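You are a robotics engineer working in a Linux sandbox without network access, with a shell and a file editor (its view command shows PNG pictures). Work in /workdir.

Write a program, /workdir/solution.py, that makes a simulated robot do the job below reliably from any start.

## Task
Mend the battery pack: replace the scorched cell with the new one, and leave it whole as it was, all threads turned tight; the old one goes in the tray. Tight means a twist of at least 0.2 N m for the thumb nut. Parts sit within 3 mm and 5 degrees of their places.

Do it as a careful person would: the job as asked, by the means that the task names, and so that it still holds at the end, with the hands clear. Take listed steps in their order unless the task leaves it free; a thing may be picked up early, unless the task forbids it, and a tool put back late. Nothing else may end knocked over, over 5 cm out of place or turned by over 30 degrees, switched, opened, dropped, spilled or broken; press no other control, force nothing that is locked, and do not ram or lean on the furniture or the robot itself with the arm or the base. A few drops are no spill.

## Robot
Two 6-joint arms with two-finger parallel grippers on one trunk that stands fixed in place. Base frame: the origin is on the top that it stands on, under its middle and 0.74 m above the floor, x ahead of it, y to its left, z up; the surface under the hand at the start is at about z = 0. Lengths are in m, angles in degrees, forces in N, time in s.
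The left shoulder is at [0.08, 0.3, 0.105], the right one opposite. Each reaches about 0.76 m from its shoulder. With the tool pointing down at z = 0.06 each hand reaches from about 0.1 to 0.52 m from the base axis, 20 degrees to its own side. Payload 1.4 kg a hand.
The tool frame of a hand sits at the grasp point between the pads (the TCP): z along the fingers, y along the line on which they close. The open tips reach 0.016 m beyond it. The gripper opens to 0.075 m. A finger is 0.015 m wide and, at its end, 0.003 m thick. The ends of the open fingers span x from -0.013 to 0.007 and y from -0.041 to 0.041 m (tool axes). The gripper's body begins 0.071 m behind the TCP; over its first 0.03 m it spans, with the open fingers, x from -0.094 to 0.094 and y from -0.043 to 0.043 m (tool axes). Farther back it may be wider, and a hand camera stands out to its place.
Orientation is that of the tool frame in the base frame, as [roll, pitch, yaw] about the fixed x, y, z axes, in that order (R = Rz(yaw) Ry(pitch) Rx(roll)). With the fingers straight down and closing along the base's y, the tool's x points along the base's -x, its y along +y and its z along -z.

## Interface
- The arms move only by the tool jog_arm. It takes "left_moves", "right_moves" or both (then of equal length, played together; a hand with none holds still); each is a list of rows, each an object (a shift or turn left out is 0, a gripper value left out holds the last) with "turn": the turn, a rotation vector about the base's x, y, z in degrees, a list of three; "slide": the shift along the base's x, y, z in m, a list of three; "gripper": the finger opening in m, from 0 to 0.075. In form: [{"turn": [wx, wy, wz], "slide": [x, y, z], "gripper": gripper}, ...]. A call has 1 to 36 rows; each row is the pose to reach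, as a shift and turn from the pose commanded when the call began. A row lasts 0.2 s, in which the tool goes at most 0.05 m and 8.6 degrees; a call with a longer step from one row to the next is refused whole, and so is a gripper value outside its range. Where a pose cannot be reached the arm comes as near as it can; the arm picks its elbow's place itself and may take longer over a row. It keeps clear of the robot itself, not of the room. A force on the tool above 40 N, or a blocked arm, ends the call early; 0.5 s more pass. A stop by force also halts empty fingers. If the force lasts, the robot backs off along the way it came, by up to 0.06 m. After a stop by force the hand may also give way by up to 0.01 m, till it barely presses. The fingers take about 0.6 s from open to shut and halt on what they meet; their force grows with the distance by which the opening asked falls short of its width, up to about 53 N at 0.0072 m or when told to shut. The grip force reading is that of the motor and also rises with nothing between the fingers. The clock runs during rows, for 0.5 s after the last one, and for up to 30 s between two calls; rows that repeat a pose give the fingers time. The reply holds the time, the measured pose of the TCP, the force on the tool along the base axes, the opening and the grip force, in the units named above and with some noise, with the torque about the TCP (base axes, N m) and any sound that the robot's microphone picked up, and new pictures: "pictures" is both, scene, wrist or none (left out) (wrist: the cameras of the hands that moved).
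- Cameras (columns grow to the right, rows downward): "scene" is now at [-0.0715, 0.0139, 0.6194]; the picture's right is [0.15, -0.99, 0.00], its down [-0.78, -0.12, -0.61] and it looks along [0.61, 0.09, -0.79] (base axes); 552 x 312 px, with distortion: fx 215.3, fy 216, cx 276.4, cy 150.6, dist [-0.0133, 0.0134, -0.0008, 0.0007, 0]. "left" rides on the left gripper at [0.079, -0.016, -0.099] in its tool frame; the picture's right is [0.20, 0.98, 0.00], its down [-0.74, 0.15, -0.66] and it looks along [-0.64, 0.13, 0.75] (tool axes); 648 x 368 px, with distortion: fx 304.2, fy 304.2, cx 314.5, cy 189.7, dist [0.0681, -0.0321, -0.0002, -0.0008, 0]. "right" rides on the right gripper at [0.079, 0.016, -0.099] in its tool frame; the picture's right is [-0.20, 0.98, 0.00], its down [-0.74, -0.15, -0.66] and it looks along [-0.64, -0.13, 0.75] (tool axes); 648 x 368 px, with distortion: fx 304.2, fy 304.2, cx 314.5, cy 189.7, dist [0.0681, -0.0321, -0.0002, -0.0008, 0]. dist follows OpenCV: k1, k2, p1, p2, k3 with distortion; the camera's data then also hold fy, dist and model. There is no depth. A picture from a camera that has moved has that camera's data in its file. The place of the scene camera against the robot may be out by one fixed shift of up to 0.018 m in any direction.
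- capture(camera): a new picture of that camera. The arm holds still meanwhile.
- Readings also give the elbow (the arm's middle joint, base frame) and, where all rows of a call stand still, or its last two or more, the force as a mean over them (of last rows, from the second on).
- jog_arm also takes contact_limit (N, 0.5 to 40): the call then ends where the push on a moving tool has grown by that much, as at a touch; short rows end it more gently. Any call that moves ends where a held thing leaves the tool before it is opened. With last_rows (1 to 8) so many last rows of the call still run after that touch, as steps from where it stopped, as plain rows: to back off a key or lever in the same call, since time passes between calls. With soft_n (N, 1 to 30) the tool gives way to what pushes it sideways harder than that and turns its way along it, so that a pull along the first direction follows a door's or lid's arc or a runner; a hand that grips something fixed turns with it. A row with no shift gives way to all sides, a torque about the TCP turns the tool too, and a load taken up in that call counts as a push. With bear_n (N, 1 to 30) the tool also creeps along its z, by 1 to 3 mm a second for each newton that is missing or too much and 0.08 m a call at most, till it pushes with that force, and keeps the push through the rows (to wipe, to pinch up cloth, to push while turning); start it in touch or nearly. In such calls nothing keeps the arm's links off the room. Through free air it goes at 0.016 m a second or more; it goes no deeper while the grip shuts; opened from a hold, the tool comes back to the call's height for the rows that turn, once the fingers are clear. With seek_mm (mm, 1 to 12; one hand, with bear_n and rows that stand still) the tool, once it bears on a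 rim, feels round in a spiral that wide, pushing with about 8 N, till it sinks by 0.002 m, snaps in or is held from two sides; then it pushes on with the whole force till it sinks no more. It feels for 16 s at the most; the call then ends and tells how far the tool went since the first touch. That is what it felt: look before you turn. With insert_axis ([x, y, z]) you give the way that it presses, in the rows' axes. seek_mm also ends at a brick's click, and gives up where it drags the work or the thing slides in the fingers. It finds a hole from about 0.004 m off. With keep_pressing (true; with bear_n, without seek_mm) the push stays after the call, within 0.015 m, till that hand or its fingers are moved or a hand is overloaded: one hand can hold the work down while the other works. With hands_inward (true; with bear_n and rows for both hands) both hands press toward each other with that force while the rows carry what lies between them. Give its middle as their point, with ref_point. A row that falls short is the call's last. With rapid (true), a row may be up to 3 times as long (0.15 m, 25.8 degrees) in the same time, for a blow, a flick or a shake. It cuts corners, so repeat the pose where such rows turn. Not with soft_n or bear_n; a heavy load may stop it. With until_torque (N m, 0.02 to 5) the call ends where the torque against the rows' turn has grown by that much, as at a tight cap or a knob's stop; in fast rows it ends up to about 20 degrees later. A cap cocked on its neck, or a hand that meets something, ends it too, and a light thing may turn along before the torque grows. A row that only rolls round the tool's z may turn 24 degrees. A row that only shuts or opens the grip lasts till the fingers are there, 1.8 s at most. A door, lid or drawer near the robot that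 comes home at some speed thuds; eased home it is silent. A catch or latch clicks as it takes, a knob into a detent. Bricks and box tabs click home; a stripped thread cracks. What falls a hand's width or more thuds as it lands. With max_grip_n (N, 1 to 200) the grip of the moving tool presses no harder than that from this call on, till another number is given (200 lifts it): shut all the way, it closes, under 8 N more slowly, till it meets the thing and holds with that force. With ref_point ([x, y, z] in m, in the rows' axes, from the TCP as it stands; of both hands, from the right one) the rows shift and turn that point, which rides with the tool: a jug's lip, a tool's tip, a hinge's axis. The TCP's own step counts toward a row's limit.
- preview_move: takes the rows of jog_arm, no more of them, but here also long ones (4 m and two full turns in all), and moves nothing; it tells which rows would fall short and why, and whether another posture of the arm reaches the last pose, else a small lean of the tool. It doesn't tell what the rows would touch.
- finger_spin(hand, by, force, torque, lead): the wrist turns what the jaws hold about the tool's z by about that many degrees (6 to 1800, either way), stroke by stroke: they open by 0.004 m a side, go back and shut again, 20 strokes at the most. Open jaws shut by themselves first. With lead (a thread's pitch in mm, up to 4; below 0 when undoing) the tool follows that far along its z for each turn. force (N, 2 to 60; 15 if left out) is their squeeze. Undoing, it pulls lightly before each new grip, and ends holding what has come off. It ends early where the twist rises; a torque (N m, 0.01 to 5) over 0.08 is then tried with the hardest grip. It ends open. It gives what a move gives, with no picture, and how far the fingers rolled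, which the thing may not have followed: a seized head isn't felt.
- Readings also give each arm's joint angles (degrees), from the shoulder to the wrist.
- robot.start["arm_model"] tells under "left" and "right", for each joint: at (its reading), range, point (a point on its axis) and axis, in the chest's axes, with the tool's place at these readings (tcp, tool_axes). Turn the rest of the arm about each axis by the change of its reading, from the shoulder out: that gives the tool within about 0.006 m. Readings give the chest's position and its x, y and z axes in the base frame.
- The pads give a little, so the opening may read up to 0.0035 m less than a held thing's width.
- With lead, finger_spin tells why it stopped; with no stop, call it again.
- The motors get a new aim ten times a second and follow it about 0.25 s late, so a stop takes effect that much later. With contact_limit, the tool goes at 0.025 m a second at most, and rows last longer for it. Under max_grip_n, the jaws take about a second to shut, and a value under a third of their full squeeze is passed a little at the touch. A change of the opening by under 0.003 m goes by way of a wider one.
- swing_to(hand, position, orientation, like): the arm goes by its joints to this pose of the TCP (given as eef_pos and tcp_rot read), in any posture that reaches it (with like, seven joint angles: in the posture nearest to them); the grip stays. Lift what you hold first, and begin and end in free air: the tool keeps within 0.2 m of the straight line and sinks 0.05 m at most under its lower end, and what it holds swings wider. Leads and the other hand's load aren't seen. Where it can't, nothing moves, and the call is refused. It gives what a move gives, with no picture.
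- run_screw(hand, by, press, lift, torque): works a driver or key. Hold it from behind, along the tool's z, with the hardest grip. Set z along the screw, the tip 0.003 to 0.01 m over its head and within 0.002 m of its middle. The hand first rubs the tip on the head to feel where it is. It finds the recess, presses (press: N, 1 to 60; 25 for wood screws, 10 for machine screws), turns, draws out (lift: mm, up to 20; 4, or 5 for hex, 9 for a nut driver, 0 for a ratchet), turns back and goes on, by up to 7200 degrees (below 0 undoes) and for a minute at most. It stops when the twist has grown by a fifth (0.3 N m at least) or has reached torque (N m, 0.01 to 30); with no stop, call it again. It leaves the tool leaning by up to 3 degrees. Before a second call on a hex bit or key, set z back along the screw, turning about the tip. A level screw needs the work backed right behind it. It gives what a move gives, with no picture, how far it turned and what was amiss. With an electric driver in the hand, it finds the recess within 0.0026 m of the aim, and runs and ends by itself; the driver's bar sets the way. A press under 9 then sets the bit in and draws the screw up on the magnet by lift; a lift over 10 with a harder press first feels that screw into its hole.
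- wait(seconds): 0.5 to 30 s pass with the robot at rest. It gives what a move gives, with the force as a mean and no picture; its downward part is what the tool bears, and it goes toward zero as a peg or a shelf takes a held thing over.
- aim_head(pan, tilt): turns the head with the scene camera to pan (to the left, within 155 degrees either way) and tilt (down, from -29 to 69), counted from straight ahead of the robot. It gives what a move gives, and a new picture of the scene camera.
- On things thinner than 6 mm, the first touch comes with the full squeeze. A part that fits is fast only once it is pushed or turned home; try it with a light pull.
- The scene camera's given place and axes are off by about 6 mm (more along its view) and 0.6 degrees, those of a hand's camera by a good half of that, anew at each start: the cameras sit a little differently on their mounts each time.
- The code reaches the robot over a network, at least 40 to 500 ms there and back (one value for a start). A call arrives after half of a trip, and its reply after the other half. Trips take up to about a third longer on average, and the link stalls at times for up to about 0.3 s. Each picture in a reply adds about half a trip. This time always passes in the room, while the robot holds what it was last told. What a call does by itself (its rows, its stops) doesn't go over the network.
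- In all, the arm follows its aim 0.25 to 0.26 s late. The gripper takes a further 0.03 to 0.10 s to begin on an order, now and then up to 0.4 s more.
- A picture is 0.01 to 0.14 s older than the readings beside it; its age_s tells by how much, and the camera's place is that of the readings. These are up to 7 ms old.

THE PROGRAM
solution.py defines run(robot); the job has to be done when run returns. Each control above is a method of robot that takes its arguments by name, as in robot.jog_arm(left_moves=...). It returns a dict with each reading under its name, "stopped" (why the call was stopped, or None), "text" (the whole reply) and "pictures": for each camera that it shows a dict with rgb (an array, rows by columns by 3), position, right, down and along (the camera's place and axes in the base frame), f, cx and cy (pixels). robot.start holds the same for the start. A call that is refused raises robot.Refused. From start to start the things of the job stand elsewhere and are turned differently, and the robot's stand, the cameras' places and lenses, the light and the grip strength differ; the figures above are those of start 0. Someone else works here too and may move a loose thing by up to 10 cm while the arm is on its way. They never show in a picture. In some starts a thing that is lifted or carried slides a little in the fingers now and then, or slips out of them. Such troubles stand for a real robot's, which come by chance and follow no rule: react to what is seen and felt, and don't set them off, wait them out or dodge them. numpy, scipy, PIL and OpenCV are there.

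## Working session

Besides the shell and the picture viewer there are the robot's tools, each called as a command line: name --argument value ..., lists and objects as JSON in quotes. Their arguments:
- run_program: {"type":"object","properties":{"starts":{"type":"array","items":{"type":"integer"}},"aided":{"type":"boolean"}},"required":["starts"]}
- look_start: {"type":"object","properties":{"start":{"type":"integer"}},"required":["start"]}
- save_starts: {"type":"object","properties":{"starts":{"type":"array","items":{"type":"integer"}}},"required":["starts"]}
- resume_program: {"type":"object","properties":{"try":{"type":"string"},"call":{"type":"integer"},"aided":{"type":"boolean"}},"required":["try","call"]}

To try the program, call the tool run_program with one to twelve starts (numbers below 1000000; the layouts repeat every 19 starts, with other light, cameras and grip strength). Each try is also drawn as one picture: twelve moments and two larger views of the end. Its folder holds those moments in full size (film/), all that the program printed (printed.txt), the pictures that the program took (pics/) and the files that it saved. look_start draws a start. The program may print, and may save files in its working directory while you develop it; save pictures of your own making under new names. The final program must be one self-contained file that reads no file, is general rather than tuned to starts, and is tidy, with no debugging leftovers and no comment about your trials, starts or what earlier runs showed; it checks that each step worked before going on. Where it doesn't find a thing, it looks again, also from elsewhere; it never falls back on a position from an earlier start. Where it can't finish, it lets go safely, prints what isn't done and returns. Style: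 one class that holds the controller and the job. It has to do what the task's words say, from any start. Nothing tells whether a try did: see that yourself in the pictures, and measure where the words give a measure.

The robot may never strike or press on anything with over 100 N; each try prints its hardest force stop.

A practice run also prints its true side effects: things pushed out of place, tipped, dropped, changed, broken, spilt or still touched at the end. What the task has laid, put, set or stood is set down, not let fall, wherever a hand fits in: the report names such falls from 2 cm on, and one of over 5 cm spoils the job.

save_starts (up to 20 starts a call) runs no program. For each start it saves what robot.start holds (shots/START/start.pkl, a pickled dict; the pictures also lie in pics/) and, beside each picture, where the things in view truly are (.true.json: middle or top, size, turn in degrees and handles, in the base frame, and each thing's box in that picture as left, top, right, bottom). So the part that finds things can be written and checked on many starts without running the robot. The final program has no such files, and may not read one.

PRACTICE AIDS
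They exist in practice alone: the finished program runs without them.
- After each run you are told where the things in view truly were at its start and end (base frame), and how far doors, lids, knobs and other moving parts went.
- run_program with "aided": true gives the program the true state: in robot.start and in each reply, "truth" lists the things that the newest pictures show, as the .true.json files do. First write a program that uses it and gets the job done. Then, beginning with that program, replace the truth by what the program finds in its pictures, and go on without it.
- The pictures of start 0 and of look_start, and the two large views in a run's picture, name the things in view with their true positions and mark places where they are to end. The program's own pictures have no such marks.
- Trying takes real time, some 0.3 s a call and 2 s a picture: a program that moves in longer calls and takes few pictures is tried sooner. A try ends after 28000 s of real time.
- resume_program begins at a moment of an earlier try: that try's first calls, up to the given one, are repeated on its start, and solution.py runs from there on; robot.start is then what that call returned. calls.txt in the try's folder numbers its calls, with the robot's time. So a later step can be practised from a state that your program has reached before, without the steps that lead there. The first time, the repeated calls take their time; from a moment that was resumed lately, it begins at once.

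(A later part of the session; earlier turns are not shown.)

run_program --starts '[19,20,21,22,24,27,28,30,31,35,36,37]' --aided true

```text
start 19: the program ran to its end; ended at 1521 s after 440 calls; force stops 0; side effects: none; picture: runs/019_start19/film.png
truly, at the start (base frame, m): pack base middle [0.35, -0.027, 0.047], turned -120.0 degrees; cell middle [0.472, 0.365, 0.033], turned -21.0 degrees; cell middle [0.321, -0.077, 0.038], turned -120.0 degrees; cell spacer middle [0.35, -0.027, 0.067], turned -120.0 degrees; contact board middle [0.35, -0.027, 0.081], turned -120.0 degrees; thumb nut middle [0.391, 0.044, 0.083], turned -120.0 degrees; thumb nut middle [0.309, -0.098, 0.083], turned -120.0 degrees; pack scrap top [0.415, 0.207, 0.004], turned 18.0 degrees; tray middle [0.415, 0.207, 0.018], turned 18.0 degrees; cell holder middle [0.573, 0.361, 0.012], turned -135.0 degrees; leaflet middle [0.574, -0.082, 0.133], turned -143.0 degrees
truly, at the end (base frame, m): pack base middle [0.347, -0.026, 0.047], turned -120.0 degrees; cell middle [0.376, 0.024, 0.038], turned -120.0 degrees; cell middle [0.364, 0.004, 0.038], turned -120.0 degrees; cell middle [0.353, -0.016, 0.038], turned -120.0 degrees; cell middle [0.341, -0.036, 0.038], turned 139.0 degrees; cell middle [0.33, -0.056, 0.038], turned -119.0 degrees; cell middle [0.319, -0.076, 0.038], turned -120.0 degrees; cell spacer middle [0.347, -0.026, 0.067], turned -120.0 degrees; contact board middle [0.347, -0.025, 0.081], turned -120.0 degrees; thumb nut middle [0.389, 0.045, 0.083], turned 42.0 degrees; thumb nut middle [0.306, -0.097, 0.083], turned -155.0 degrees; scorched cell middle [0.414, 0.206, 0.037], turned 48.0 degrees; pack scrap top [0.415, 0.207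, 0.004], turned 18.0 degrees; tray middle [0.415, 0.207, 0.018], turned 18.0 degrees; leaflet middle [0.574, -0.082, 0.133], turned -143.0 degrees
Trying again: the pack has shifted under the hand | Trying again: the pack has shifted under the hand | Trying again: the pack has shifted under the hand | Trying again: the pack has shifted under the hand | Trying again: the pack has shifted under the hand | The pack is mended.

start 20: the program ran to its end; ended at 1293 s after 380 calls; force stops 0; side effects: none; picture: runs/019_start20/film.png
truly, at the start (base frame, m): pack base middle [0.251, 0.069, 0.047], turned -133.0 degrees; cell middle [0.395, 0.194, 0.033], turned -62.0 degrees; cell spacer middle [0.251, 0.069, 0.067], turned -133.0 degrees; contact board middle [0.251, 0.069, 0.081], turned -133.0 degrees; thumb nut middle [0.306, 0.129, 0.083], turned -133.0 degrees; thumb nut middle [0.195, 0.008, 0.083], turned -133.0 degrees; pack scrap top [0.552, 0.297, 0.004], turned -135.0 degrees; tray middle [0.552, 0.297, 0.018], turned -135.0 degrees; cell holder middle [0.502, 0.431, 0.012], turned -135.0 degrees; leaflet middle [0.369, -0.055, 0.133], turned -140.0 degrees
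truly, at the end (base frame, m): pack base middle [0.24, 0.12, 0.047], turned -172.0 degrees; cell middle [0.297, 0.128, 0.038], turned -172.0 degrees; cell middle [0.274, 0.125, 0.039], turned -172.0 degrees; cell middle [0.251, 0.122, 0.039], turned -172.0 degrees; cell middle [0.228, 0.118, 0.039], turned -131.0 degrees; cell middle [0.206, 0.115, 0.039], turned -172.0 degrees; cell middle [0.183, 0.112, 0.038], turned -172.0 degrees; cell spacer middle [0.24, 0.12, 0.069], turned -172.0 degrees; contact board middle [0.24, 0.12, 0.083], turned -172.0 degrees; thumb nut middle [0.321, 0.131, 0.083], turned -40.0 degrees; thumb nut middle [0.159, 0.108, 0.089], turned -132.0 degrees; scorched cell middle [0.509, 0.276, 0.037], turned -120.0 degrees; pack scrap top [0.552, 0.297, 0.004], turned -135.0 degrees; leaflet middle [0.369, -0.055, 0.133], turned -140.0 degrees; tray middle [0.552, 0.297, 0.018], turned -135.0 degrees; cell holder middle [0.502, 0.431, 0.012], turned -135.0 degrees
t 1 | Trying again: the pack can't be made out from near by | Trying again: the pack can't be made out from near by | Trying again: the pack can't be made out from near by | Trying again: the pack can't be made out from near by | Stopped, as the pack can't be made out from near by. Not done: tighten

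start 21: the program ran to its end; ended at 1361 s after 402 calls; force stops 0; side effects: none; picture: runs/019_start21/film.png
truly, at the start (base frame, m): pack base middle [0.406, -0.234, 0.047], turned -142.0 degrees; cell middle [0.451, -0.199, 0.038], turned -142.0 degrees; cell middle [0.433, -0.213, 0.038], turned -142.0 degrees; cell middle [0.415, -0.227, 0.038], turned -142.0 degrees; cell middle [0.13, -0.108, 0.033], turned 125.0 degrees; cell middle [0.379, -0.256, 0.038], turned -142.0 degrees; cell middle [0.36, -0.27, 0.038], turned -142.0 degrees; cell spacer middle [0.406, -0.234, 0.067], turned -142.0 degrees; contact board middle [0.406, -0.234, 0.081], turned -142.0 degrees; thumb nut middle [0.47, -0.184, 0.083], turned -142.0 degrees; thumb nut middle [0.341, -0.285, 0.083], turned -142.0 degrees; scorched cell middle [0.397, -0.242, 0.038], turned -142.0 degrees; pack scrap top [0.304, 0.021, 0.004], turned -45.0 degrees; tray middle [0.304, 0.021, 0.018], turned -45.0 degrees; cell holder middle [0.17, -0.028, 0.012], turned -45.0 degrees; leaflet middle [0.683, -0.121, 0.133], turned -58.0 degrees
truly, at the end (base frame, m): pack base middle [0.237, -0.271, 0.047], turned 41.0 degrees; cell middle [0.194, -0.309, 0.038], turned 41.0 degrees; cell middle [0.211, -0.294, 0.038], turned 41.0 degrees; cell middle [0.229, -0.278, 0.038], turned 41.0 degrees; cell middle [0.246, -0.263, 0.038], turned 165.0 degrees; cell middle [0.263, -0.248, 0.038], turned 43.0 degrees; cell middle [0.28, -0.233, 0.038], turned 42.0 degrees; cell spacer middle [0.237, -0.271, 0.067], turned 41.0 degrees; contact board middle [0.237, -0.271, 0.081], turned 41.0 degrees; thumb nut middle [0.175, -0.325, 0.083], turned -159.0 degrees; thumb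 nut middle [0.298, -0.216, 0.083], turned -45.0 degrees; scorched cell middle [0.302, 0.026, 0.037], turned 138.0 degrees; pack scrap top [0.304, 0.021, 0.004], turned -45.0 degrees; tray middle [0.304, 0.021, 0.018], turned -45.0 degrees; cell holder middle [0.17, -0.028, 0.012], turned -45.0 degrees
 has shifted under the hand | Trying again: there is no way to carry the pack | Trying again: there is no way to carry the pack | Trying again: there is no way to carry the pack | Trying again: there is no way to carry the pack | Stopped, as there is no way to carry the pack. Not done: put the pack

start 22: the program ran to its end; ended at 1072 s after 373 calls; force stops 4, the hardest at 40 N; side effects: none; picture: runs/019_start22/film.png
truly, at the start (base frame, m): pack base middle [0.347, -0.276, 0.047], turned -48.0 degrees; cell middle [0.329, -0.14, 0.033], turned 104.0 degrees; cell spacer middle [0.347, -0.276, 0.067], turned -48.0 degrees; contact board middle [0.347, -0.276, 0.081], turned -48.0 degrees; thumb nut middle [0.292, -0.215, 0.083], turned -48.0 degrees; thumb nut middle [0.402, -0.336, 0.083], turned -48.0 degrees; pack scrap top [0.304, 0.021, 0.004], turned -45.0 degrees; tray middle [0.304, 0.021, 0.018], turned -45.0 degrees; cell holder middle [0.17, -0.028, 0.012], turned -45.0 degrees; leaflet middle [0.706, -0.157, 0.133], turned -63.0 degrees
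truly, at the end (base frame, m): pack base middle [0.448, -0.32, 0.047], turned -171.0 degrees; cell middle [0.505, -0.31, 0.038], turned -171.0 degrees; cell middle [0.482, -0.314, 0.038], turned -171.0 degrees; cell middle [0.46, -0.318, 0.038], turned -171.0 degrees; cell middle [0.437, -0.321, 0.038], turned -102.0 degrees; cell middle [0.414, -0.325, 0.039], turned -170.0 degrees; cell middle [0.392, -0.329, 0.039], turned -169.0 degrees; cell spacer middle [0.449, -0.319, 0.067], turned -171.0 degrees; contact board middle [0.448, -0.319, 0.081], turned -171.0 degrees; thumb nut middle [0.529, -0.307, 0.083], turned -3.0 degrees; thumb nut middle [0.368, -0.333, 0.084], turned 119.0 degrees; scorched cell middle [0.302, 0.019, 0.037], turned 167.0 degrees; pack scrap top [0.304, 0.021, 0.004], turned -45.0 degrees; tray middle [0.304, 0.021, 0.018], turned -45.0 degrees; cell holder middle [0.17, -0.028, 0.012], turned -45.0 degrees; leaflet middle [0.706, -0.157, 0.133], turned -63.0 degrees
the hand | Trying again: the hand was stopped at a nut (stopped in row 15 (right  | Trying again: the hand was stopped at a nut (stopped in row 4 (right h | Trying again: the hand was stopped at a nut (stopped in row 3 (right h | Stopped, as the hand was stopped at a nut (stopped in row 5 (right han

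start 24: the program ran to its end; ended at 1490 s after 404 calls; force stops 0; side effects: none; picture: runs/019_start24/film.png
truly, at the start (base frame, m): pack base middle [0.277, 0.023, 0.047], turned -131.0 degrees; cell middle [0.269, -0.1, 0.033], turned -139.0 degrees; cell spacer middle [0.277, 0.023, 0.067], turned -131.0 degrees; contact board middle [0.277, 0.023, 0.081], turned -131.0 degrees; thumb nut middle [0.331, 0.085, 0.083], turned -131.0 degrees; thumb nut middle [0.224, -0.039, 0.083], turned -131.0 degrees; pack scrap top [0.481, 0.085, 0.004], turned -135.0 degrees; leaflet middle [0.398, -0.302, 0.133], turned -130.0 degrees; cell holder middle [0.431, 0.219, 0.012], turned -135.0 degrees; tray middle [0.481, 0.085, 0.018], turned -135.0 degrees
truly, at the end (base frame, m): pack base middle [0.231, 0.081, 0.047], turned 180.0 degrees; cell middle [0.288, 0.08, 0.038], turned 180.0 degrees; cell middle [0.265, 0.081, 0.039], turned -180.0 degrees; cell middle [0.242, 0.081, 0.039], turned -180.0 degrees; cell middle [0.219, 0.081, 0.039], turned 179.0 degrees; cell middle [0.196, 0.081, 0.039], turned 179.0 degrees; cell middle [0.173, 0.081, 0.039], turned -180.0 degrees; cell spacer middle [0.231, 0.081, 0.069], turned 180.0 degrees; contact board middle [0.231, 0.081, 0.082], turned 180.0 degrees; thumb nut middle [0.313, 0.08, 0.083], turned -152.0 degrees; thumb nut middle [0.149, 0.081, 0.087], turned -53.0 degrees; scorched cell middle [0.451, 0.074, 0.037], turned -149.0 degrees; pack scrap top [0.481, 0.085, 0.004], turned -135.0 degrees; leaflet middle [0.398, -0.302, 0.133], turned -130.0 degrees; cell holder middle [0.431, 0.219, 0.012], turned -135.0 degrees; tray middle [0.481, 0.085, 0.018], turned -135.0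 degrees
er the hand | Trying again: the pack can't be made out from near by | Trying again: the pack has shifted under the hand | Trying again: the pack can't be made out from near by | Trying again: the pack has shifted under the hand | Stopped, as the pack can't be made out from near by. Not done: tighten

start 27: the program ran to its end; ended at 1146 s after 366 calls; force stops 0; side effects: none; picture: runs/019_start27/film.png
truly, at the start (base frame, m): pack base middle [0.184, -0.015, 0.047], turned -178.0 degrees; cell middle [0.577, 0.237, 0.033], turned 99.0 degrees; cell spacer middle [0.184, -0.015, 0.067], turned -178.0 degrees; contact board middle [0.184, -0.015, 0.081], turned -178.0 degrees; thumb nut middle [0.266, -0.011, 0.083], turned -178.0 degrees; thumb nut middle [0.102, -0.018, 0.083], turned -178.0 degrees; pack scrap top [0.395, 0.078, 0.004], turned -121.0 degrees; cell holder middle [0.502, 0.29, 0.012], turned -135.0 degrees; tray middle [0.395, 0.078, 0.018], turned -121.0 degrees; leaflet middle [0.51, -0.118, 0.133], turned -125.0 degrees
truly, at the end (base frame, m): pack base middle [0.183, 0.142, 0.047], turned 165.0 degrees; cell middle [0.238, 0.127, 0.038], turned 166.0 degrees; cell middle [0.216, 0.134, 0.039], turned 165.0 degrees; cell middle [0.194, 0.139, 0.039], turned 165.0 degrees; cell middle [0.171, 0.145, 0.039], turned -116.0 degrees; cell middle [0.149, 0.151, 0.039], turned 165.0 degrees; cell middle [0.127, 0.157, 0.039], turned 166.0 degrees; cell spacer middle [0.183, 0.142, 0.069], turned 165.0 degrees; contact board middle [0.183, 0.142, 0.082], turned 165.0 degrees; thumb nut middle [0.262, 0.121, 0.083], turned -36.0 degrees; thumb nut middle [0.113, 0.208, 0.008], turned -25.0 degrees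; scorched cell middle [0.397, 0.083, 0.037], turned 59.0 degrees; pack scrap top [0.395, 0.078, 0.004], turned -121.0 degrees; leaflet middle [0.51, -0.118, 0.133], turned -125.0 degrees; tray middle [0.395, 0.078, 0.018], turned -121.0 degrees; cell holder middle [0.502, 0.29, 0.012], turned -135.0 degrees
the pack has shifted under the hand | Trying again: the hand can't get at the nut 1 | Trying again: the hand can't get at the nut 1 | Trying again: the hand can't get at the nut 1 | Trying again: the hand can't get at the nut 1 | Stopped, as the hand can't get at the nut 1. Not done: fit the second

start 28: the program ran to its end; ended at 1129 s after 359 calls; force stops 0; side effects: none; picture: runs/019_start28/film.png
truly, at the start (base frame, m): pack base middle [0.378, -0.263, 0.047], turned -3.0 degrees; cell middle [0.123, -0.15, 0.033], turned -90.0 degrees; cell spacer middle [0.378, -0.263, 0.067], turned -3.0 degrees; contact board middle [0.378, -0.263, 0.081], turned -3.0 degrees; thumb nut middle [0.296, -0.259, 0.083], turned -3.0 degrees; thumb nut middle [0.46, -0.266, 0.083], turned -3.0 degrees; pack scrap top [0.313, -0.016, 0.004], turned 155.0 degrees; tray middle [0.313, -0.016, 0.018], turned 155.0 degrees; cell holder middle [0.134, 0.007, 0.012], turned -45.0 degrees; leaflet middle [0.641, -0.023, 0.133], turned -48.0 degrees
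truly, at the end (base frame, m): pack base middle [0.361, -0.383, 0.047], turned 68.0 degrees; cell middle [0.339, -0.436, 0.038], turned 70.0 degrees; cell middle [0.348, -0.415, 0.038], turned 69.0 degrees; cell middle [0.357, -0.394, 0.039], turned 69.0 degrees; cell middle [0.366, -0.372, 0.039], turned 177.0 degrees; cell middle [0.374, -0.351, 0.039], turned 69.0 degrees; cell middle [0.383, -0.329, 0.039], turned 68.0 degrees; cell spacer middle [0.361, -0.383, 0.068], turned 68.0 degrees; contact board middle [0.361, -0.383, 0.082], turned 68.0 degrees; thumb nut middle [0.392, -0.307, 0.086], turned -72.0 degrees; scorched cell middle [0.314, -0.012, 0.037], turned 156.0 degrees; pack scrap top [0.313, -0.016, 0.004], turned 155.0 degrees; tray middle [0.313, -0.016, 0.018], turned 155.0 degrees; cell holder middle [0.134, 0.007, 0.012], turned -45.0 degrees; leaflet middle [0.641, -0.023, 0.133], turned -48.0 degrees
Trying again: the pack has shifted under the hand | Trying again: the pack has shifted under the hand | Trying again: the pack has shifted under the hand | Trying again: the pack has shifted under the hand | Stopped, as the pack has shifted under the hand. Not done: tighten the

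start 30: the program ran to its end; ended at 1363 s after 421 calls; force stops 0; side effects: none; picture: runs/019_start30/film.png
truly, at the start (base frame, m): pack base middle [0.449, -0.249, 0.047], turned -14.0 degrees; cell middle [0.393, -0.234, 0.038], turned -14.0 degrees; cell middle [0.415, -0.24, 0.038], turned -14.0 degrees; cell middle [0.438, -0.246, 0.038], turned -14.0 degrees; cell middle [0.345, -0.171, 0.033], turned -47.0 degrees; cell middle [0.482, -0.257, 0.038], turned -14.0 degrees; cell middle [0.505, -0.263, 0.038], turned -14.0 degrees; cell spacer middle [0.449, -0.249, 0.067], turned -14.0 degrees; contact board middle [0.449, -0.249, 0.081], turned -14.0 degrees; thumb nut middle [0.369, -0.228, 0.083], turned -14.0 degrees; thumb nut middle [0.528, -0.269, 0.083], turned -14.0 degrees; scorched cell middle [0.46, -0.251, 0.038], turned -14.0 degrees; pack scrap top [0.332, -0.023, 0.004], turned 122.0 degrees; tray middle [0.332, -0.023, 0.018], turned 122.0 degrees; cell holder middle [0.134, 0.007, 0.012], turned -45.0 degrees; leaflet middle [0.604, -0.022, 0.133], turned -48.0 degrees
truly, at the end (base frame, m): pack base middle [0.45, -0.252, 0.047], turned -15.0 degrees; cell middle [0.394, -0.237, 0.038], turned -14.0 degrees; cell middle [0.416, -0.243, 0.038], turned -15.0 degrees; cell middle [0.438, -0.249, 0.038], turned -14.0 degrees; cell middle [0.461, -0.255, 0.038], turned 167.0 degrees; cell middle [0.483, -0.261, 0.039], turned -13.0 degrees; cell middle [0.505, -0.267, 0.039], turned -14.0 degrees; cell spacer middle [0.449, -0.252, 0.067], turned -15.0 degrees; contact board middle [0.45, -0.252, 0.081], turned -15.0 degrees; thumb nut middle [0.37, -0.231, 0.083], turned -164.0 degrees; thumb nut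 middle [0.529, -0.273, 0.084], turned -59.0 degrees; scorched cell middle [0.33, -0.026, 0.037], turned 120.0 degrees; pack scrap top [0.332, -0.023, 0.004], turned 122.0 degrees; tray middle [0.332, -0.023, 0.018], turned 122.0 degrees; leaflet middle [0.604, -0.022, 0.133], turned -48.0 degrees; cell holder middle [0.134, 0.007, 0.012], turned -45.0 degrees
Trying again: the pack has shifted under the hand | Trying again: the pack has shifted under the hand | Trying again: the pack has shifted under the hand | Trying again: the pack has shifted under the hand | The pack is mended.

start 31: the program ran to its end; ended at 1158 s after 374 calls; force stops 0; side effects: none; picture: runs/019_start31/film.png
truly, at the start (base frame, m): pack base middle [0.261, -0.038, 0.047], turned -90.0 degrees; cell middle [0.26, 0.02, 0.038], turned -90.0 degrees; cell middle [0.261, -0.003, 0.038], turned -90.0 degrees; cell middle [0.261, -0.026, 0.038], turned -90.0 degrees; cell middle [0.365, 0.064, 0.033], turned 83.0 degrees; cell middle [0.261, -0.072, 0.038], turned -90.0 degrees; cell middle [0.261, -0.095, 0.038], turned -90.0 degrees; cell spacer middle [0.261, -0.038, 0.067], turned -90.0 degrees; contact board middle [0.261, -0.038, 0.081], turned -90.0 degrees; thumb nut middle [0.26, 0.044, 0.083], turned -90.0 degrees; thumb nut middle [0.261, -0.12, 0.083], turned -90.0 degrees; scorched cell middle [0.261, -0.049, 0.038], turned -90.0 degrees; pack scrap top [0.552, 0.156, 0.004], turned -135.0 degrees; cell holder middle [0.502, 0.29, 0.012], turned -135.0 degrees; tray middle [0.552, 0.156, 0.018], turned -135.0 degrees; leaflet middle [0.558, -0.124, 0.133], turned -136.0 degrees
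truly, at the end (base frame, m): pack base middle [0.144, 0.171, 0.047], turned -180.0 degrees; cell spacer middle [0.144, 0.171, 0.069], turned -179.0 degrees; contact board middle [0.144, 0.171, 0.082], turned -179.0 degrees; thumb nut middle [0.226, 0.172, 0.083], turned 20.0 degrees; thumb nut middle [0.062, 0.17, 0.089], turned -28.0 degrees; scorched cell middle [0.55, 0.153, 0.037], turned 49.0 degrees; pack scrap top [0.552, 0.156, 0.004], turned -135.0 degrees; leaflet middle [0.558, -0.124, 0.133], turned -136.0 degrees
 has shifted under the hand | Trying again: a place is out of the arm's reach | Trying again: a place is out of the arm's reach | Trying again: a place is out of the arm's reach | Trying again: a place is out of the arm's reach | Stopped, as a place is out of the arm's reach. Not done: tighten the s

start 35: the program ran to its end; ended at 1304 s after 433 calls; force stops 0; side effects: none; picture: runs/019_start35/film.png
truly, at the start (base frame, m): pack base middle [0.293, -0.233, 0.047], turned -94.0 degrees; cell middle [0.297, -0.176, 0.038], turned -94.0 degrees; cell middle [0.295, -0.199, 0.038], turned -94.0 degrees; cell middle [0.294, -0.222, 0.038], turned -94.0 degrees; cell middle [0.427, -0.178, 0.033], turned 152.0 degrees; cell middle [0.291, -0.268, 0.038], turned -94.0 degrees; cell middle [0.289, -0.291, 0.038], turned -94.0 degrees; cell spacer middle [0.293, -0.233, 0.067], turned -94.0 degrees; contact board middle [0.293, -0.233, 0.081], turned -94.0 degrees; thumb nut middle [0.299, -0.151, 0.083], turned -94.0 degrees; thumb nut middle [0.288, -0.315, 0.083], turned -94.0 degrees; scorched cell middle [0.292, -0.245, 0.038], turned -94.0 degrees; pack scrap top [0.339, 0.057, 0.004], turned -45.0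 degrees; tray middle [0.339, 0.057, 0.018], turned -45.0 degrees; cell holder middle [0.205, 0.007, 0.012], turned -45.0 degrees; leaflet middle [0.703, -0.17, 0.133], turned -53.0 degrees
truly, at the end (base frame, m): pack base middle [0.29, -0.235, 0.047], turned -93.0 degrees; cell middle [0.293, -0.178, 0.038], turned -93.0 degrees; cell middle [0.291, -0.201, 0.038], turned -93.0 degrees; cell middle [0.29, -0.224, 0.038], turned -93.0 degrees; cell middle [0.289, -0.247, 0.038], turned 179.0 degrees; cell middle [0.288, -0.27, 0.038], turned -93.0 degrees; cell middle [0.287, -0.293, 0.038], turned -94.0 degrees; cell spacer middle [0.29, -0.235, 0.067], turned -93.0 degrees; contact board middle [0.289, -0.235, 0.081], turned -93.0 degrees; thumb nut middle [0.294, -0.153, 0.083], turned -130.0 degrees; thumb nut middle [0.285, -0.317, 0.083], turned -134.0 degrees; scorched cell middle [0.358, 0.041, 0.037], turned 163.0 degrees; pack scrap top [0.339, 0.057, 0.004], turned -45.0 degrees; tray middle [0.339, 0.057, 0.018], turned -45.0 degrees; cell holder middle [0.205, 0.007, 0.012], turned -45.0 degrees; leaflet middle [0.703, -0.17, 0.133], turned -53.0 degrees
the nut 0 hasn't come off | Trying again: the pack has shifted under the hand | Trying again: the pack has shifted under the hand | Trying again: the pack has shifted under the hand | Trying again: the fingers missed the nut 1 | Trying again: the pack has shifted under the hand | The pack is mended.

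start 36: the program ran to its end; ended at 1337 s after 393 calls; force stops 0; side effects: none; picture: runs/019_start36/film.png
truly, at the start (base frame, m): pack base middle [0.385, -0.178, 0.047], turned -141.0 degrees; cell middle [0.43, -0.142, 0.038], turned -141.0 degrees; cell middle [0.412, -0.157, 0.038], turned -141.0 degrees; cell middle [0.394, -0.171, 0.038], turned -141.0 degrees; cell middle [0.258, -0.152, 0.033], turned -74.0 degrees; cell middle [0.358, -0.2, 0.038], turned -141.0 degrees; cell middle [0.34, -0.214, 0.038], turned -141.0 degrees; cell spacer middle [0.385, -0.178, 0.067], turned -141.0 degrees; contact board middle [0.385, -0.178, 0.081], turned -141.0 degrees; thumb nut middle [0.449, -0.127, 0.083], turned -141.0 degrees; thumb nut middle [0.321, -0.23, 0.083], turned -141.0 degrees; scorched cell middle [0.376, -0.186, 0.038], turned -141.0 degrees; pack scrap top [0.43, 0.15, 0.004], turned -90.0 degrees; cell holder middle [0.3, 0.21, 0.012], turned -90.0 degrees; tray middle [0.43, 0.15, 0.018], turned -90.0 degrees; leaflet middle [0.602, -0.157, 0.133], turned -88.0 degrees
truly, at the end (base frame, m): pack base middle [0.204, -0.276, 0.047], turned 23.0 degrees; cell middle [0.152, -0.299, 0.038], turned 23.0 degrees; cell middle [0.173, -0.29, 0.038], turned 23.0 degrees; cell middle [0.194, -0.281, 0.038], turned 23.0 degrees; cell middle [0.215, -0.272, 0.038], turned -127.0 degrees; cell middle [0.236, -0.262, 0.038], turned 24.0 degrees; cell middle [0.257, -0.253, 0.039], turned 22.0 degrees; cell spacer middle [0.204, -0.276, 0.067], turned 23.0 degrees; contact board middle [0.204, -0.276, 0.081], turned 23.0 degrees; thumb nut middle [0.129, -0.308, 0.083], turned 111.0 degrees; thumb nut middle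 [0.28, -0.244, 0.083], turned 163.0 degrees; scorched cell middle [0.451, 0.168, 0.037], turned 74.0 degrees; pack scrap top [0.43, 0.15, 0.004], turned -90.0 degrees; cell holder middle [0.3, 0.21, 0.012], turned -90.0 degrees; tray middle [0.43, 0.15, 0.018], turned -90.0 degrees; leaflet middle [0.602, -0.157, 0.133], turned -88.0 degrees
he fingers missed the nut 1 | Trying again: there is no way to carry the pack | Trying again: there is no way to carry the pack | Trying again: there is no way to carry the pack | Trying again: there is no way to carry the pack | Stopped, as there is no way to carry the pack. Not done: put the pack

start 37: the program ran to its end; ended at 1460 s after 472 calls; force stops 0; side effects: pack base is still touched; picture: runs/019_start37/film.png
truly, at the start (base frame, m): pack base middle [0.332, -0.057, 0.047], turned -109.0 degrees; cell middle [0.35, -0.003, 0.038], turned -109.0 degrees; cell middle [0.343, -0.024, 0.038], turned -109.0 degrees; cell middle [0.336, -0.046, 0.038], turned -109.0 degrees; cell middle [0.411, 0.136, 0.033], turned -134.0 degrees; cell middle [0.321, -0.09, 0.038], turned -109.0 degrees; cell middle [0.314, -0.112, 0.038], turned -109.0 degrees; cell spacer middle [0.332, -0.057, 0.067], turned -109.0 degrees; contact board middle [0.332, -0.057, 0.081], turned -109.0 degrees; thumb nut middle [0.358, 0.021, 0.083], turned -109.0 degrees; thumb nut middle [0.306, -0.135, 0.083], turned -109.0 degrees; scorched cell middle [0.328, -0.068, 0.038], turned -109.0 degrees; pack scrap top [0.552, 0.156, 0.004], turned -135.0 degrees; cell holder middle [0.502, 0.29, 0.012], turned -135.0 degrees; leaflet middle [0.466, -0.215, 0.133], turned -127.0 degrees; tray middle [0.552, 0.156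, 0.018], turned -135.0 degrees
truly, at the end (base frame, m): pack base middle [0.076, 0.075, 0.047], turned 76.0 degrees; cell spacer middle [0.076, 0.075, 0.067], turned 76.0 degrees; contact board middle [0.076, 0.074, 0.081], turned 76.0 degrees; thumb nut middle [0.056, -0.005, 0.083], turned 70.0 degrees; thumb nut middle [0.095, 0.154, 0.083], turned 74.0 degrees; scorched cell middle [0.557, 0.153, 0.037], turned -30.0 degrees; pack scrap top [0.552, 0.156, 0.004], turned -135.0 degrees; leaflet middle [0.466, -0.215, 0.133], turned -127.0 degrees
the nut 1 doesn't get tight | Trying again: there is no way to carry the pack | Trying again: there is no way to carry the pack | Trying again: there is no way to carry the pack | Trying again: a place is out of the arm's reach | Stopped, as a place is out of the arm's reach. Not done: put the pack
```

```bash
cd /workdir; awk '/MARK tighten_nut 0/{p=1} p' runs/019_start35/log.txt | grep -v "^#[0-9]* t=[0-9]* r=[0-9]* \(move\|travel\)" | cut -c1-210 | head -90
```

```text
#227 t=603 r=1128 MARK tighten_nut 0
    truth nut(294,-154,89 y101 t0)
#229 t=609 r=1134 pack 0.88 428 [-0.1 -0.5  1.6 -0.  -0.1  0.3] off [ 0.2 -0.4  2.8 -0.5 -3.5] at [ 315.7 -232.2] -76.1
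    truth nut(295,-153,89 y-135 t0)
#234 t=622 r=1154 pack 0.89 493 [ 0.1  0.3 -0.3  0.1  0.  -0.6] off [ 0.2 -0.4  2.8 -0.5 -3.5] at [ 315.6 -232.1] -76.5
    truth cell(303,-178,39 y-76 t0) cell(308,-201,39 y-76 t180) cell(319,-246,39 y-164 t180) cell(324,-268,39 y-77 t0) cell(329,-290,39 y-77 t180) nut(297,-155,88 y-9 t0)
#237 t=632 r=1177 pack 0.90 481 [ 1.6 -1.1 -0.5 -0.1 -0.  -0.2] off [ 0.2 -0.4  2.8 -0.5 -3.5] at [ 316.2 -232.4] -76.7
    truth cell(314,-223,39 y-77 t0) nut(298,-154,87 y113 t0)
#240 t=643 r=1201 pack 0.91 489 [-0.5  0.6 -0.2  0.1  0.1 -0.6] off [ 0.2 -0.4  2.8 -0.5 -3.5] at [ 316.6 -232.4] -77.2
    truth nut(298,-153,87 y-125 t0)
#243 t=654 r=1225 pack 0.91 500 [ 0.1  0.5  0.1 -0.1 -0.1 -0.1] off [ 0.2 -0.4  2.8 -0.5 -3.5] at [ 316.7 -232.2] -77.5
    truth cell(304,-176,39 y-77 t0) cell(309,-199,39 y-77 t180) cell(314,-221,39 y-77 t0) cell(319,-244,39 y-165 t180) cell(323,-266,39 y-78 t0) spacer(316,-232,67 y-78 t0) board(316,-232,81 y-78 t0) nut(299,-1
#246 t=665 r=1252 pack 0.91 499 [ 0.4  0.9  0.2 -0.  -0.  -0.4] off [ 0.2 -0.4  2.8 -0.5 -3.5] at [ 316.9 -231.6] -77.9
    truth cell(328,-288,39 y-78 t180) nut(299,-152,85 y121 t0)
#249 t=675 r=1280 pack 0.89 501 [ 0.   0.1 -0.1 -0.1 -0.  -0. ] off [ 0.2 -0.4  2.8 -0.5 -3.5] at [ 316.9 -231.4] -78.0
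    truth nut(299,-151,85 y-116 t0)
#252 t=686 r=1311 pack 0.89 487 [-0.1  0.7 -0.1  0.  -0.  -0.4] off [ 0.2 -0.4  2.8 -0.5 -3.5] at [ 316.9 -230.9] -78.3
    truth base(317,-231,47 y-78 t0) cell(310,-197,39 y-78 t180) nut(300,-151,84 y7 t0)
#255 t=697 r=1343 pack 0.89 503 [ 0.1  0.7  0.2 -0.  -0.1 -0.3] off [ 0.2 -0.4  2.8 -0.5 -3.5] at [ 316.7 -230.3] -78.7
    truth nut(301,-151,83 y141 t0)
#258 t=707 r=1371 pack 0.85 504 [ 0.3 -0.2 -0.1 -0.  -0.1 -0.4] off [ 0.2 -0.4  2.8 -0.5 -3.5] at [ 316.5 -230.1] -79.0
#259 t=710 r=1375 grip 0.000 tool [ 300.9 -150.2   98.9] F [-1.4, -0.2, -0.2] [0.05, 0.0, 0.01] gap 0.0231 49.4
   !! 261 stopped in row 29 (right hand): the torque grew by the amount asked; the commanded pose is now the measured one ['stopped in row 29 (right hand): the torque grew by the amount asked; the commanded pos
    truth cell(319,-242,39 y-166 t180) spacer(316,-231,69 y-78 t2) board(316,-231,83 y-78 t2) nut(300,-151,83 y-74 t0)
#263 t=727 r=1442 pack 0.74 452 [-1.   0.3  0.8 -0.3 -0.2 -0.4] off [ 0.2 -0.4  2.8 -0.4 -3.5] at [ 315.6 -229.4] -79.4
>> bear (0, 0.12, 220) True nut z 83.0 rel 4 base -78 undone [  49. 2160.]
#265 t=733 r=1450 grip 0.000 tool [ 300.7 -150.6   94.3] F [0.1, 0.1, -1.0] [0.02, -0.01, -0.01] gap 0.0234 49.7
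    truth base(281,-222,47 y-101 t0) cell(292,-165,38 y-101 t1) cell(288,-188,39 y-101 t180) cell(284,-210,39 y-101 t0) cell(279,-233,39 y171 t180) cell(274,-255,39 y-101 t0) cell(270,-278,39 y-101 t180) spacer
#270 t=754 r=1516 pack poor 0.20 111 [-0.2  7.4  1.4 -0.5 -0.4  0.1]
#271 t=754 r=1533 pack poor 0.20 111 [-1.7  7.5  0.7 -0.3 -0.2 -0.6]
Trying again: the pack has shifted under the hand
#272 t=766 r=1546 grip 0.046 tool [ 302.8 -156.5  105.5] F [-1.6, -0.3, 0.8] [-0.02, -0.01, -0.05] gap 0.046 0.0
#275 t=768 r=1554 pack poor 0.25 130 [-5.5  8.5  0.5 -0.2 -0.3 -3. ]
#277 t=778 r=1573 pack poor 0.16 141 [-5.8  6.6 -0.6 -0.2  0.1 -4. ]
#277 t=778 r=1582 pack poor 0.13 106 [-29.5   7.9   2.4  -0.6   0.1 166.9]
#277 t=778 r=1609 pack poor 0.55 460 [-31.1   7.7  -0.3  -0.1   1.3 158. ]
#277 t=778 r=1609 pack 0.84 714 [ 0.   0.   0.  -0.9  0.2 -0. ] off [ 0.1 -0.4  2.8 -0.4 -3.4] at [ 285.3 -218. ] -101.5
#279 t=809 r=1627 pack 0.83 498 [-3.4 -2.6  1.5 -0.1  0.1 -1.1] off [ 0.1 -0.5  2.9 -0.4 -3.5] at [ 284.1 -218.7] -101.9
#282 t=814 r=1637 grip 0.000 tool [ 300.9 -138.8   99.4] F [0.0, -0.2, 3.0] [0.07, -0.03, 0.0] gap 0.0233 50.5
   !! 284 stopped in row 2 (right hand): the torque grew by the amount asked; the commanded pose is now the measured one ['stopped in row 2 (right hand): the torque grew by the amount asked; the commanded pose 
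    truth base(289,-222,47 y-97 t0) cell(297,-165,38 y-97 t0) cell(294,-188,39 y-97 t180) cell(291,-211,39 y-97 t0) cell(288,-234,39 y175 t180) cell(285,-256,39 y-97 t0) cell(282,-279,39 y-97 t180) spacer(289,-
#286 t=820 r=1653 pack 0.79 533 [ 8.  -0.8  1.3 -0.1  0.2  4.3] off [ 0.2 -0.4  2.7 -0.4 -3.5] at [ 286.2 -219.3] -100.2
>> bear (0, 0.12, 220) True nut z 83.0 rel -35 base -97 undone [  49. 2160.]
#288 t=824 r=1657 grip 0.000 tool [ 294.6 -137.7   92.6] F [-1.0, -0.5, 0.5] [0.07, -0.09, -0.01] gap 0.0232 49.7
   !! 290 stopped in row 9 (right hand): the torque grew by the amount asked; the commanded pose is now the measured one ['stopped in row 9 (right hand): the torque grew by the amount asked; the commanded pose 
    truth base(277,-218,47 y-107 t0) cell(294,-163,39 y-106 t0) cell(287,-185,39 y-107 t180) cell(280,-207,39 y-107 t0) cell(274,-229,39 y165 t180) cell(267,-251,38 y-107 t0) cell(260,-273,38 y-107 t180) spacer
#292 t=832 r=1681 pack 0.80 608 [-12.2   5.1   0.8   0.1   0.3  -9.9] off [ 0.2 -0.4  2.7 -0.4 -3.5] at [ 282.3 -215.8] -108.0
>> bear (0, 0.26, 60) True nut z 83.0 rel -37 base -107 undone [  49. 2160.]
#294 t=836 r=1689 MARK fit_nut 1
#296 t=841 r=1698 sight nut 1  True 0.78 101 [ 0.7  1.9 -2.3 -0.2  0.2  0. ] at [ 420.7 -398.1   -2.3]
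#298 t=844 r=1701 refine nut 1 0.89 130 [ 0.3  0.6 -1.5 -0.2 -0.1  0. ]
#301 t=848 r=1703 grip 0.000 tool [ 422.2 -397.8   17.9] F [0.3, -0.1, 0.5] [-0.01, 0.02, -0.01] gap 0.0232 39.7
    truth nut(254,-292,119 y155 t0)
#303 t=856 r=1714 in hand nut 1 0.86 96 [ 1.9 -0.4 -1.  -0.2  3.8  0. ] [ 1.8 -0.4 20.6]
#303 t=856 r=1714 pack 0.93 273 [-4.6 -2.6  2.6  0.3  0.5  1.1] off [ 0.1 -0.3  2.7 -0.4 -3.4] at [ 282.5 -219.3] -107.4
#307 t=863 r=1720 touch [ 258.6 -297.7  106.2] miss [ 0.7  0.4  1.4  0.  -0.   0.1] F [-2.2, 0.1, -0.8]
#308 t=865 r=1723 touch [ 257.9 -298.1   96.5] miss [-0.1  0.3 -1.6  0.  -0.   0.1] F [-0.6, 0.0, 1.1]
#309 t=866 r=1725 touch [ 258.  -298.4   97.1] miss [-0.   0.2 -1.  -0.  -0.   0. ] F [-0.4, 0.1, 0.7]
#310 t=867 r=1726 grip 0.035 tool [ 258.  -298.7   98. ] F [0.1, -0.1, -0.5] [0.01, 0.01, -0.01] gap 0.035 0.1
#311 t=868 r=1728 MARK tighten_nut 1
    truth nut(253,-296,89 y156 t0)
#313 t=876 r=1737 pack 0.80 500 [-4.2 -0.3 -0.4 -0.7 -0.2 -0.2] off [ 0.1 -0.2  2.7 -0.4 -3.5] at [ 278.6 -216.8] -107.6
    truth nut(253,-296,89 y-90 t0)
#318 t=890 r=1756 pack 0.79 534 [ 0.1 -0.5  0.4  0.1 -0.1  0. ] off [ 0.1 -0.2  2.7 -0.4 -3.5] at [ 277.6 -217.1] -107.6
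    truth cell(268,-253,39 y-107 t0) cell(261,-275,39 y-107 t180) spacer(278,-220,69 y-106 t2) nut(255,-298,88 y22 t0)
#321 t=901 r=1777 pack 0.82 556 [ 1.1 -1.4  0.1 -0.1 -0.   0.5] off [ 0.  -0.2  2.7 -0.4 -3.5] at [ 278.  -217.7] -107.0
    truth base(277,-220,47 y-107 t0) cell(294,-165,38 y-107 t1) cell(287,-187,39 y-107 t180) cell(281,-209,39 y-107 t0) cell(274,-231,39 y165 t180) board(277,-220,82 y-107 t2) nut(253,-298,87 y137 t0)
#324 t=912 r=1807 pack 0.78 501 [-1.   0.2 -0.1 -0.  -0.1 -0.2] off [ 0.  -0.2  2.7 -0.4 -3.5] at [ 277.4 -217.8] -107.2
    truth cell(272,-231,39 y164 t180) cell(265,-253,39 y-109 t0) cell(258,-275,39 y-108 t180) spacer(276,-220,68 y-109 t1) nut(302,-142,83 y-146 t0) nut(250,-298,87 y-104 t0)
#327 t=924 r=1852 pack 0.77 505 [-1.1 -0.8  0.1 -0.   0.1 -1.5] off [ 0.  -0.2  2.7 -0.4 -3.5] at [ 276.5 -217.9] -108.4
    truth base(276,-220,47 y-111 t0) cell(296,-166,38 y-110 t1) cell(263,-252,39 y-111 t0) cell(255,-274,39 y-111 t180) board(275,-220,82 y-111 t1) nut(305,-143,83 y-148 t0) nut(246,-297,86 y17 t0)
#330 t=939 r=1884 pack 0.78 554 [-0.4  0.   0.5  0.   0.  -2.4] off [-0.  -0.2  2.7 -0.3 -3.5] at [ 275.8 -217.7] -110.4
    truth base(320,-318,47 y164 t0) cell(375,-335,38 y164 t0) cell(353,-328,38 y163 t180) cell(331,-322,39 y164 t0) cell(309,-315,39 y76 t180) cell(287,-309,39 y163 t0) cell(265,-302,39 y163 t180) spacer(320,-3
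#333 t=950 r=1927 pack poor 0.18 120 [-9.   4.9 -3.2  0.5  0.7  1.2]
#334 t=950 r=1956 pack poor 0.19 125 [-8.9  4.7 -3.8  0.3  0.7  1.2]
Trying again: the pack has shifted under the hand
#335 t=964 r=1959 grip 0.046 tool [ 246.2 -293.5   99.8] F [0.4, 1.2, 0.2] [0.0, 0.03, 0.04] gap 0.0458 0.1
#338 t=967 r=1990 pack poor 0.13 100 [-3.1 -0.7 -0.5  0.6  0.2 -1.6]
#340 t=979 r=2035 pack poor 0.12 72 [-9.4  0.5 -4.7  0.6  1.1  3.3]
#340 t=979 r=2065 pack poor 0.11 72 [ -3.9  -1.2  -3.2   1.2  -0.9 179.9]
#340 t=979 r=2118 pack poor 0.62 355 [  44.9 -101.    -2.7    1.1    0.2   93.6]
#340 t=979 r=2118 pack 0.90 480 [ 0.   0.  -1.   0.2  0.8  0. ] off [-0.  -0.2  2.7 -0.3 -3.5] at [ 324.2 -319.8] 163.2
#342 t=1012 r=2165 pack 0.77 411 [-3.5 -1.3  1.  -1.1  0.4 -0.4] off [-0.  -0.2  2.7 -0.3 -3.4] at [ 323.5 -318.5] 162.6
    truth base(322,-318,47 y162 t0) cell(311,-315,39 y74 t180) cell(289,-307,39 y162 t0) cell(267,-300,39 y161 t180) spacer(322,-318,68 y162 t1) board(322,-318,81 y162 t1) nut(244,-293,85 y-102 t0)
#347 t=1030 r=2187 pack 0.81 465 [ 1.   0.6 -1.1  0.   0.3 -1.3] off [-0.  -0.1  2.7 -0.3 -3.4] at [ 324.2 -317.4] 161.4
    truth nut(399,-344,83 y123 t0) nut(244,-291,84 y20 t0)
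#350 t=1041 r=2210 pack 0.81 474 [-0.   0.7 -0.4  0.3 -0.1 -0.9] off [-0.1 -0.1  2.7 -0.3 -3.4] at [ 324.3 -316.9] 160.6
    truth base(271,-367,47 y108 t0) cell(289,-421,38 y109 t0) cell(282,-399,38 y108 t180) cell(275,-377,38 y108 t0) cell(268,-356,38 y20 t180) cell(260,-334,39 y108 t0) cell(253,-312,39 y108 t180) spacer(271,-3
#352 t=1049 r=2248 pack poor 0.22 129 [-3.4 -1.8 -3.8 -1.3  0.9 -3.4]
#353 t=1049 r=2264 pack poor 0.23 133 [-3.5 -2.6 -3.4 -1.3  0.8 -4. ]
```

```bash
cd /workdir; for d in runs/019_*; do echo "== $d"; grep -E "^>>|came_off|Trying" $d/log.txt | sed 's/Trying again: the pack has shifted under the hand/SHIFT/; s/undone.*//; s/^#[0-9]* t=[0-9]* r=[0-9]* //' | cut -c1-70 | tr '\n' '|' | sed 's/>> bear//g; s/nut z/z/g' | cut -c1-900; echo; done
```

```text
== runs/019_start19
came_off True lift 12.2 lying 0.90 hanging 0.73 |came_off True lift 12.4 lying 0.94 hanging 0.78 | (0, 0.12, 220) False z 83.0 rel -146 base -132 | (0, 0.12, 220) True z 83.0 rel -171 base -133 |SHIFT| (0, 0.12, 220) True z 83.0 rel 162 base -168 | (0, 0.26, 60) True z 83.0 rel 160 base -178 |SHIFT|SHIFT|SHIFT| (1, 0.12, 220) True z 84.0 rel 113 base -3 | (1, 0.26, 60) False z 83.0 rel 60 base -12 |SHIFT| (1, 0.12, 220) True z 83.0 rel 16 base -30 | (1, 0.26, 60) False z 83.0 rel -35 base -33 | (1, 0.26, 60) True z 83.0 rel -36 base -33 |

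== runs/019_start20
came_off True lift 8.6 lying 0.95 hanging 0.87 |came_off True lift 12.7 lying 0.93 hanging 0.78 | (0, 0.12, 220) True z 83.0 rel 157 base -129 |SHIFT| (0, 0.12, 220) True z 83.0 rel 134 base -165 | (0, 0.26, 60) True z 83.0 rel 133 base -172 |Trying again: the fingers missed the nut 1|Trying again: the pack can't be made out from near by|Trying again: the pack can't be made out from near by|Trying again: the pack can't be made out from near by|Trying again: the pack can't be made out from near by|

== runs/019_start21
came_off True lift 11.9 lying 0.96 hanging 0.78 |came_off True lift 15.7 lying 0.89 hanging 0.64 | (0, 0.12, 220) False z 83.0 rel -148 base -142 | (0, 0.12, 220) True z 83.0 rel 173 base -146 | (0, 0.26, 60) True z 83.0 rel 159 base -153 |SHIFT| (1, 0.12, 220) True z 84.0 rel 7 base 133 | (1, 0.26, 60) False z 83.0 rel -44 base 124 |SHIFT| (1, 0.12, 220) True z 83.0 rel -82 base 101 |SHIFT| (1, 0.12, 220) True z 83.0 rel -86 base 44 | (1, 0.26, 60) True z 83.0 rel -86 base 41 |Trying again: there is no way to carry the pack|Trying again: there is no way to carry the pack|Trying again: there is no way to carry the pack|Trying again: there is no way to carry the pack|

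== runs/019_start22
came_off True lift 10.5 lying 0.87 hanging 0.83 |came_off True lift 11.6 lying 0.89 hanging 0.72 | (0, 0.12, 220) False z 83.0 rel -151 base -38 | (0, 0.12, 220) True z 83.0 rel -162 base -35 | (0, 0.26, 60) True z 83.0 rel 165 base -38 |SHIFT| (1, 0.12, 220) True z 84.0 rel -1 base -170 |Trying again: the hand was stopped at a nut (stopped in row 15 (right |Trying again: the hand was stopped at a nut (stopped in row 4 (right h|Trying again: the hand was stopped at a nut (stopped in row 3 (right h|

== runs/019_start24
came_off True lift 12.9 lying 0.80 hanging 0.62 |SHIFT|came_off True lift 15.0 lying 0.89 hanging 0.59 | (0, 0.12, 220) False z 83.0 rel 80 base -128 | (0, 0.12, 220) True z 83.0 rel 70 base -124 |SHIFT| (0, 0.12, 220) True z 83.0 rel 32 base -149 |SHIFT| (0, 0.12, 220) True z 83.0 rel 29 base -171 | (0, 0.26, 60) True z 83.0 rel 28 base -180 |Trying again: the pack can't be made out from near by|SHIFT|Trying again: the pack can't be made out from near by|SHIFT|

== runs/019_start27
came_off True lift 11.8 lying 0.92 hanging 0.62 |came_off False lift 11.7 lying 0.22 hanging 0.15 |Trying again: the nut 1 hasn't come off|came_off False lift 0.3 lying 0.21 hanging 0.21 |Trying again: the nut 1 hasn't come off|came_off True lift 13.4 lying 0.83 hanging 0.48 | (0, 0.12, 220) False z 83.0 rel -158 base -113 | (0, 0.12, 220) True z 83.0 rel -165 base -110 |SHIFT| (0, 0.12, 220) True z 83.0 rel 166 base -141 |SHIFT| (0, 0.12, 220) True z 83.0 rel 160 base 168 | (0, 0.26, 60) True z 83.0 rel 159 base 165 |Trying again: the hand can't get at the nut 1|Trying again: the hand can't get at the nut 1|Trying again: the hand can't get at the nut 1|Trying again: the hand can't get at the nut 1|

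== runs/019_start28
came_off True lift 11.5 lying 0.95 hanging 0.87 |came_off True lift 12.2 lying 0.89 hanging 0.18 | (0, 0.12, 220) False z 83.0 rel 175 base 3 | (0, 0.12, 220) True z 83.0 rel 169 base 6 | (0, 0.26, 60) True z 83.0 rel 139 base -16 |SHIFT|SHIFT|SHIFT|SHIFT|

== runs/019_start30
came_off True lift 12.0 lying 0.90 hanging 0.89 |came_off True lift 13.6 lying 0.89 hanging 0.23 | (0, 0.12, 220) False z 83.0 rel -113 base -11 | (0, 0.12, 220) True z 83.0 rel -117 base -8 |SHIFT| (0, 0.12, 220) True z 83.0 rel -141 base -39 |SHIFT| (0, 0.12, 220) True z 83.0 rel -148 base -86 | (0, 0.26, 60) True z 83.0 rel -150 base -92 |SHIFT|SHIFT| (1, 0.12, 220) True z 84.0 rel 45 base -2 | (1, 0.26, 60) False z 84.0 rel -12 base -3 | (1, 0.26, 60) True z 84.0 rel -44 base -4 |

== runs/019_start31
came_off True lift 10.2 lying 0.87 hanging 0.83 |came_off True lift 11.9 lying 0.90 hanging 0.84 | (0, 0.12, 220) False z 83.0 rel -111 base -84 | (0, 0.12, 220) True z 83.0 rel -120 base -79 |SHIFT| (0, 0.12, 220) True z 83.0 rel -156 base -101 |SHIFT| (0, 0.12, 220) True z 83.0 rel -161 base -155 |SHIFT| (0, 0.12, 220) True z 83.0 rel -160 base -176 | (0, 0.26, 60) True z 83.0 rel -160 base -180 |Trying again: a place is out of the arm's reach|Trying again: a place is out of the arm's reach|Trying again: a place is out of the arm's reach|Trying again: a place is out of the arm's reach|

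== runs/019_start35
came_off False lift 10.9 lying 0.95 hanging 0.95 |Trying again: the nut 0 hasn't come off|came_off False lift 0.7 lying 0.29 hanging 0.29 |Trying again: the nut 0 hasn't come off|came_off True lift 9.7 lying 0.92 hanging 0.86 |came_off True lift 11.4 lying 0.92 hanging 0.90 | (0, 0.12, 220) True z 83.0 rel 4 base -78 |SHIFT| (0, 0.12, 220) True z 83.0 rel -35 base -97 | (0, 0.26, 60) True z 83.0 rel -37 base -107 |SHIFT|SHIFT| (1, 0.12, 220) True z 84.0 rel 36 base 107 | (1, 0.26, 60) False z 83.0 rel -12 base 97 |Trying again: the fingers missed the nut 1| (1, 0.12, 220) True z 83.0 rel -12 base 95 |SHIFT| (1, 0.12, 220) True z 83.0 rel -33 base 58 | (1, 0.26, 60) True z 83.0 rel -41 base 46 |

== runs/019_start36
came_off True lift 12.5 lying 0.77 hanging 0.39 |came_off True lift 14.3 lying 0.77 hanging 0.63 | (0, 0.12, 220) False z 83.0 rel 141 base -148 | (0, 0.12, 220) True z 83.0 rel 115 base -148 | (0, 0.26, 60) True z 83.0 rel 87 base -160 |SHIFT|SHIFT| (1, 0.12, 220) True z 84.0 rel -152 base 34 | (1, 0.26, 60) False z 84.0 rel 156 base 25 |Trying again: the fingers missed the nut 1| (1, 0.12, 220) True z 83.0 rel 152 base 27 | (1, 0.26, 60) True z 83.0 rel 140 base 23 |Trying again: there is no way to carry the pack|Trying again: there is no way to carry the pack|Trying again: there is no way to carry the pack|Trying again: there is no way to carry the pack|

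== runs/019_start37
came_off True lift 12.4 lying 0.89 hanging 0.79 |came_off True lift 12.4 lying 0.82 hanging 0.75 | (0, 0.12, 220) False z 83.0 rel 21 base -106 | (0, 0.12, 220) True z 83.0 rel 17 base -104 |SHIFT| (0, 0.12, 220) True z 83.0 rel -6 base -140 |SHIFT| (0, 0.12, 220) True z 83.0 rel -10 base -162 | (0, 0.26, 60) True z 83.0 rel -11 base -164 |SHIFT|SHIFT| (1, 0.12, 220) True z 84.0 rel -152 base 78 | (1, 0.26, 60) False z 84.0 rel 145 base 78 | (1, 0.26, 60) False z 83.0 rel 85 base 78 | (1, 0.26, 60) False z 83.0 rel 27 base 76 |Trying again: the nut 1 doesn't get tight| (1, 0.12, 220) True z 83.0 rel 20 base 76 | (1, 0.26, 60) True z 83.0 rel -2 base 76 |Trying again: there is no way to carry the pack|Trying again: there is no way to carry the pack|Trying again: there is no way to carry the pack|Trying again: a place is out of the arm's reach|
```

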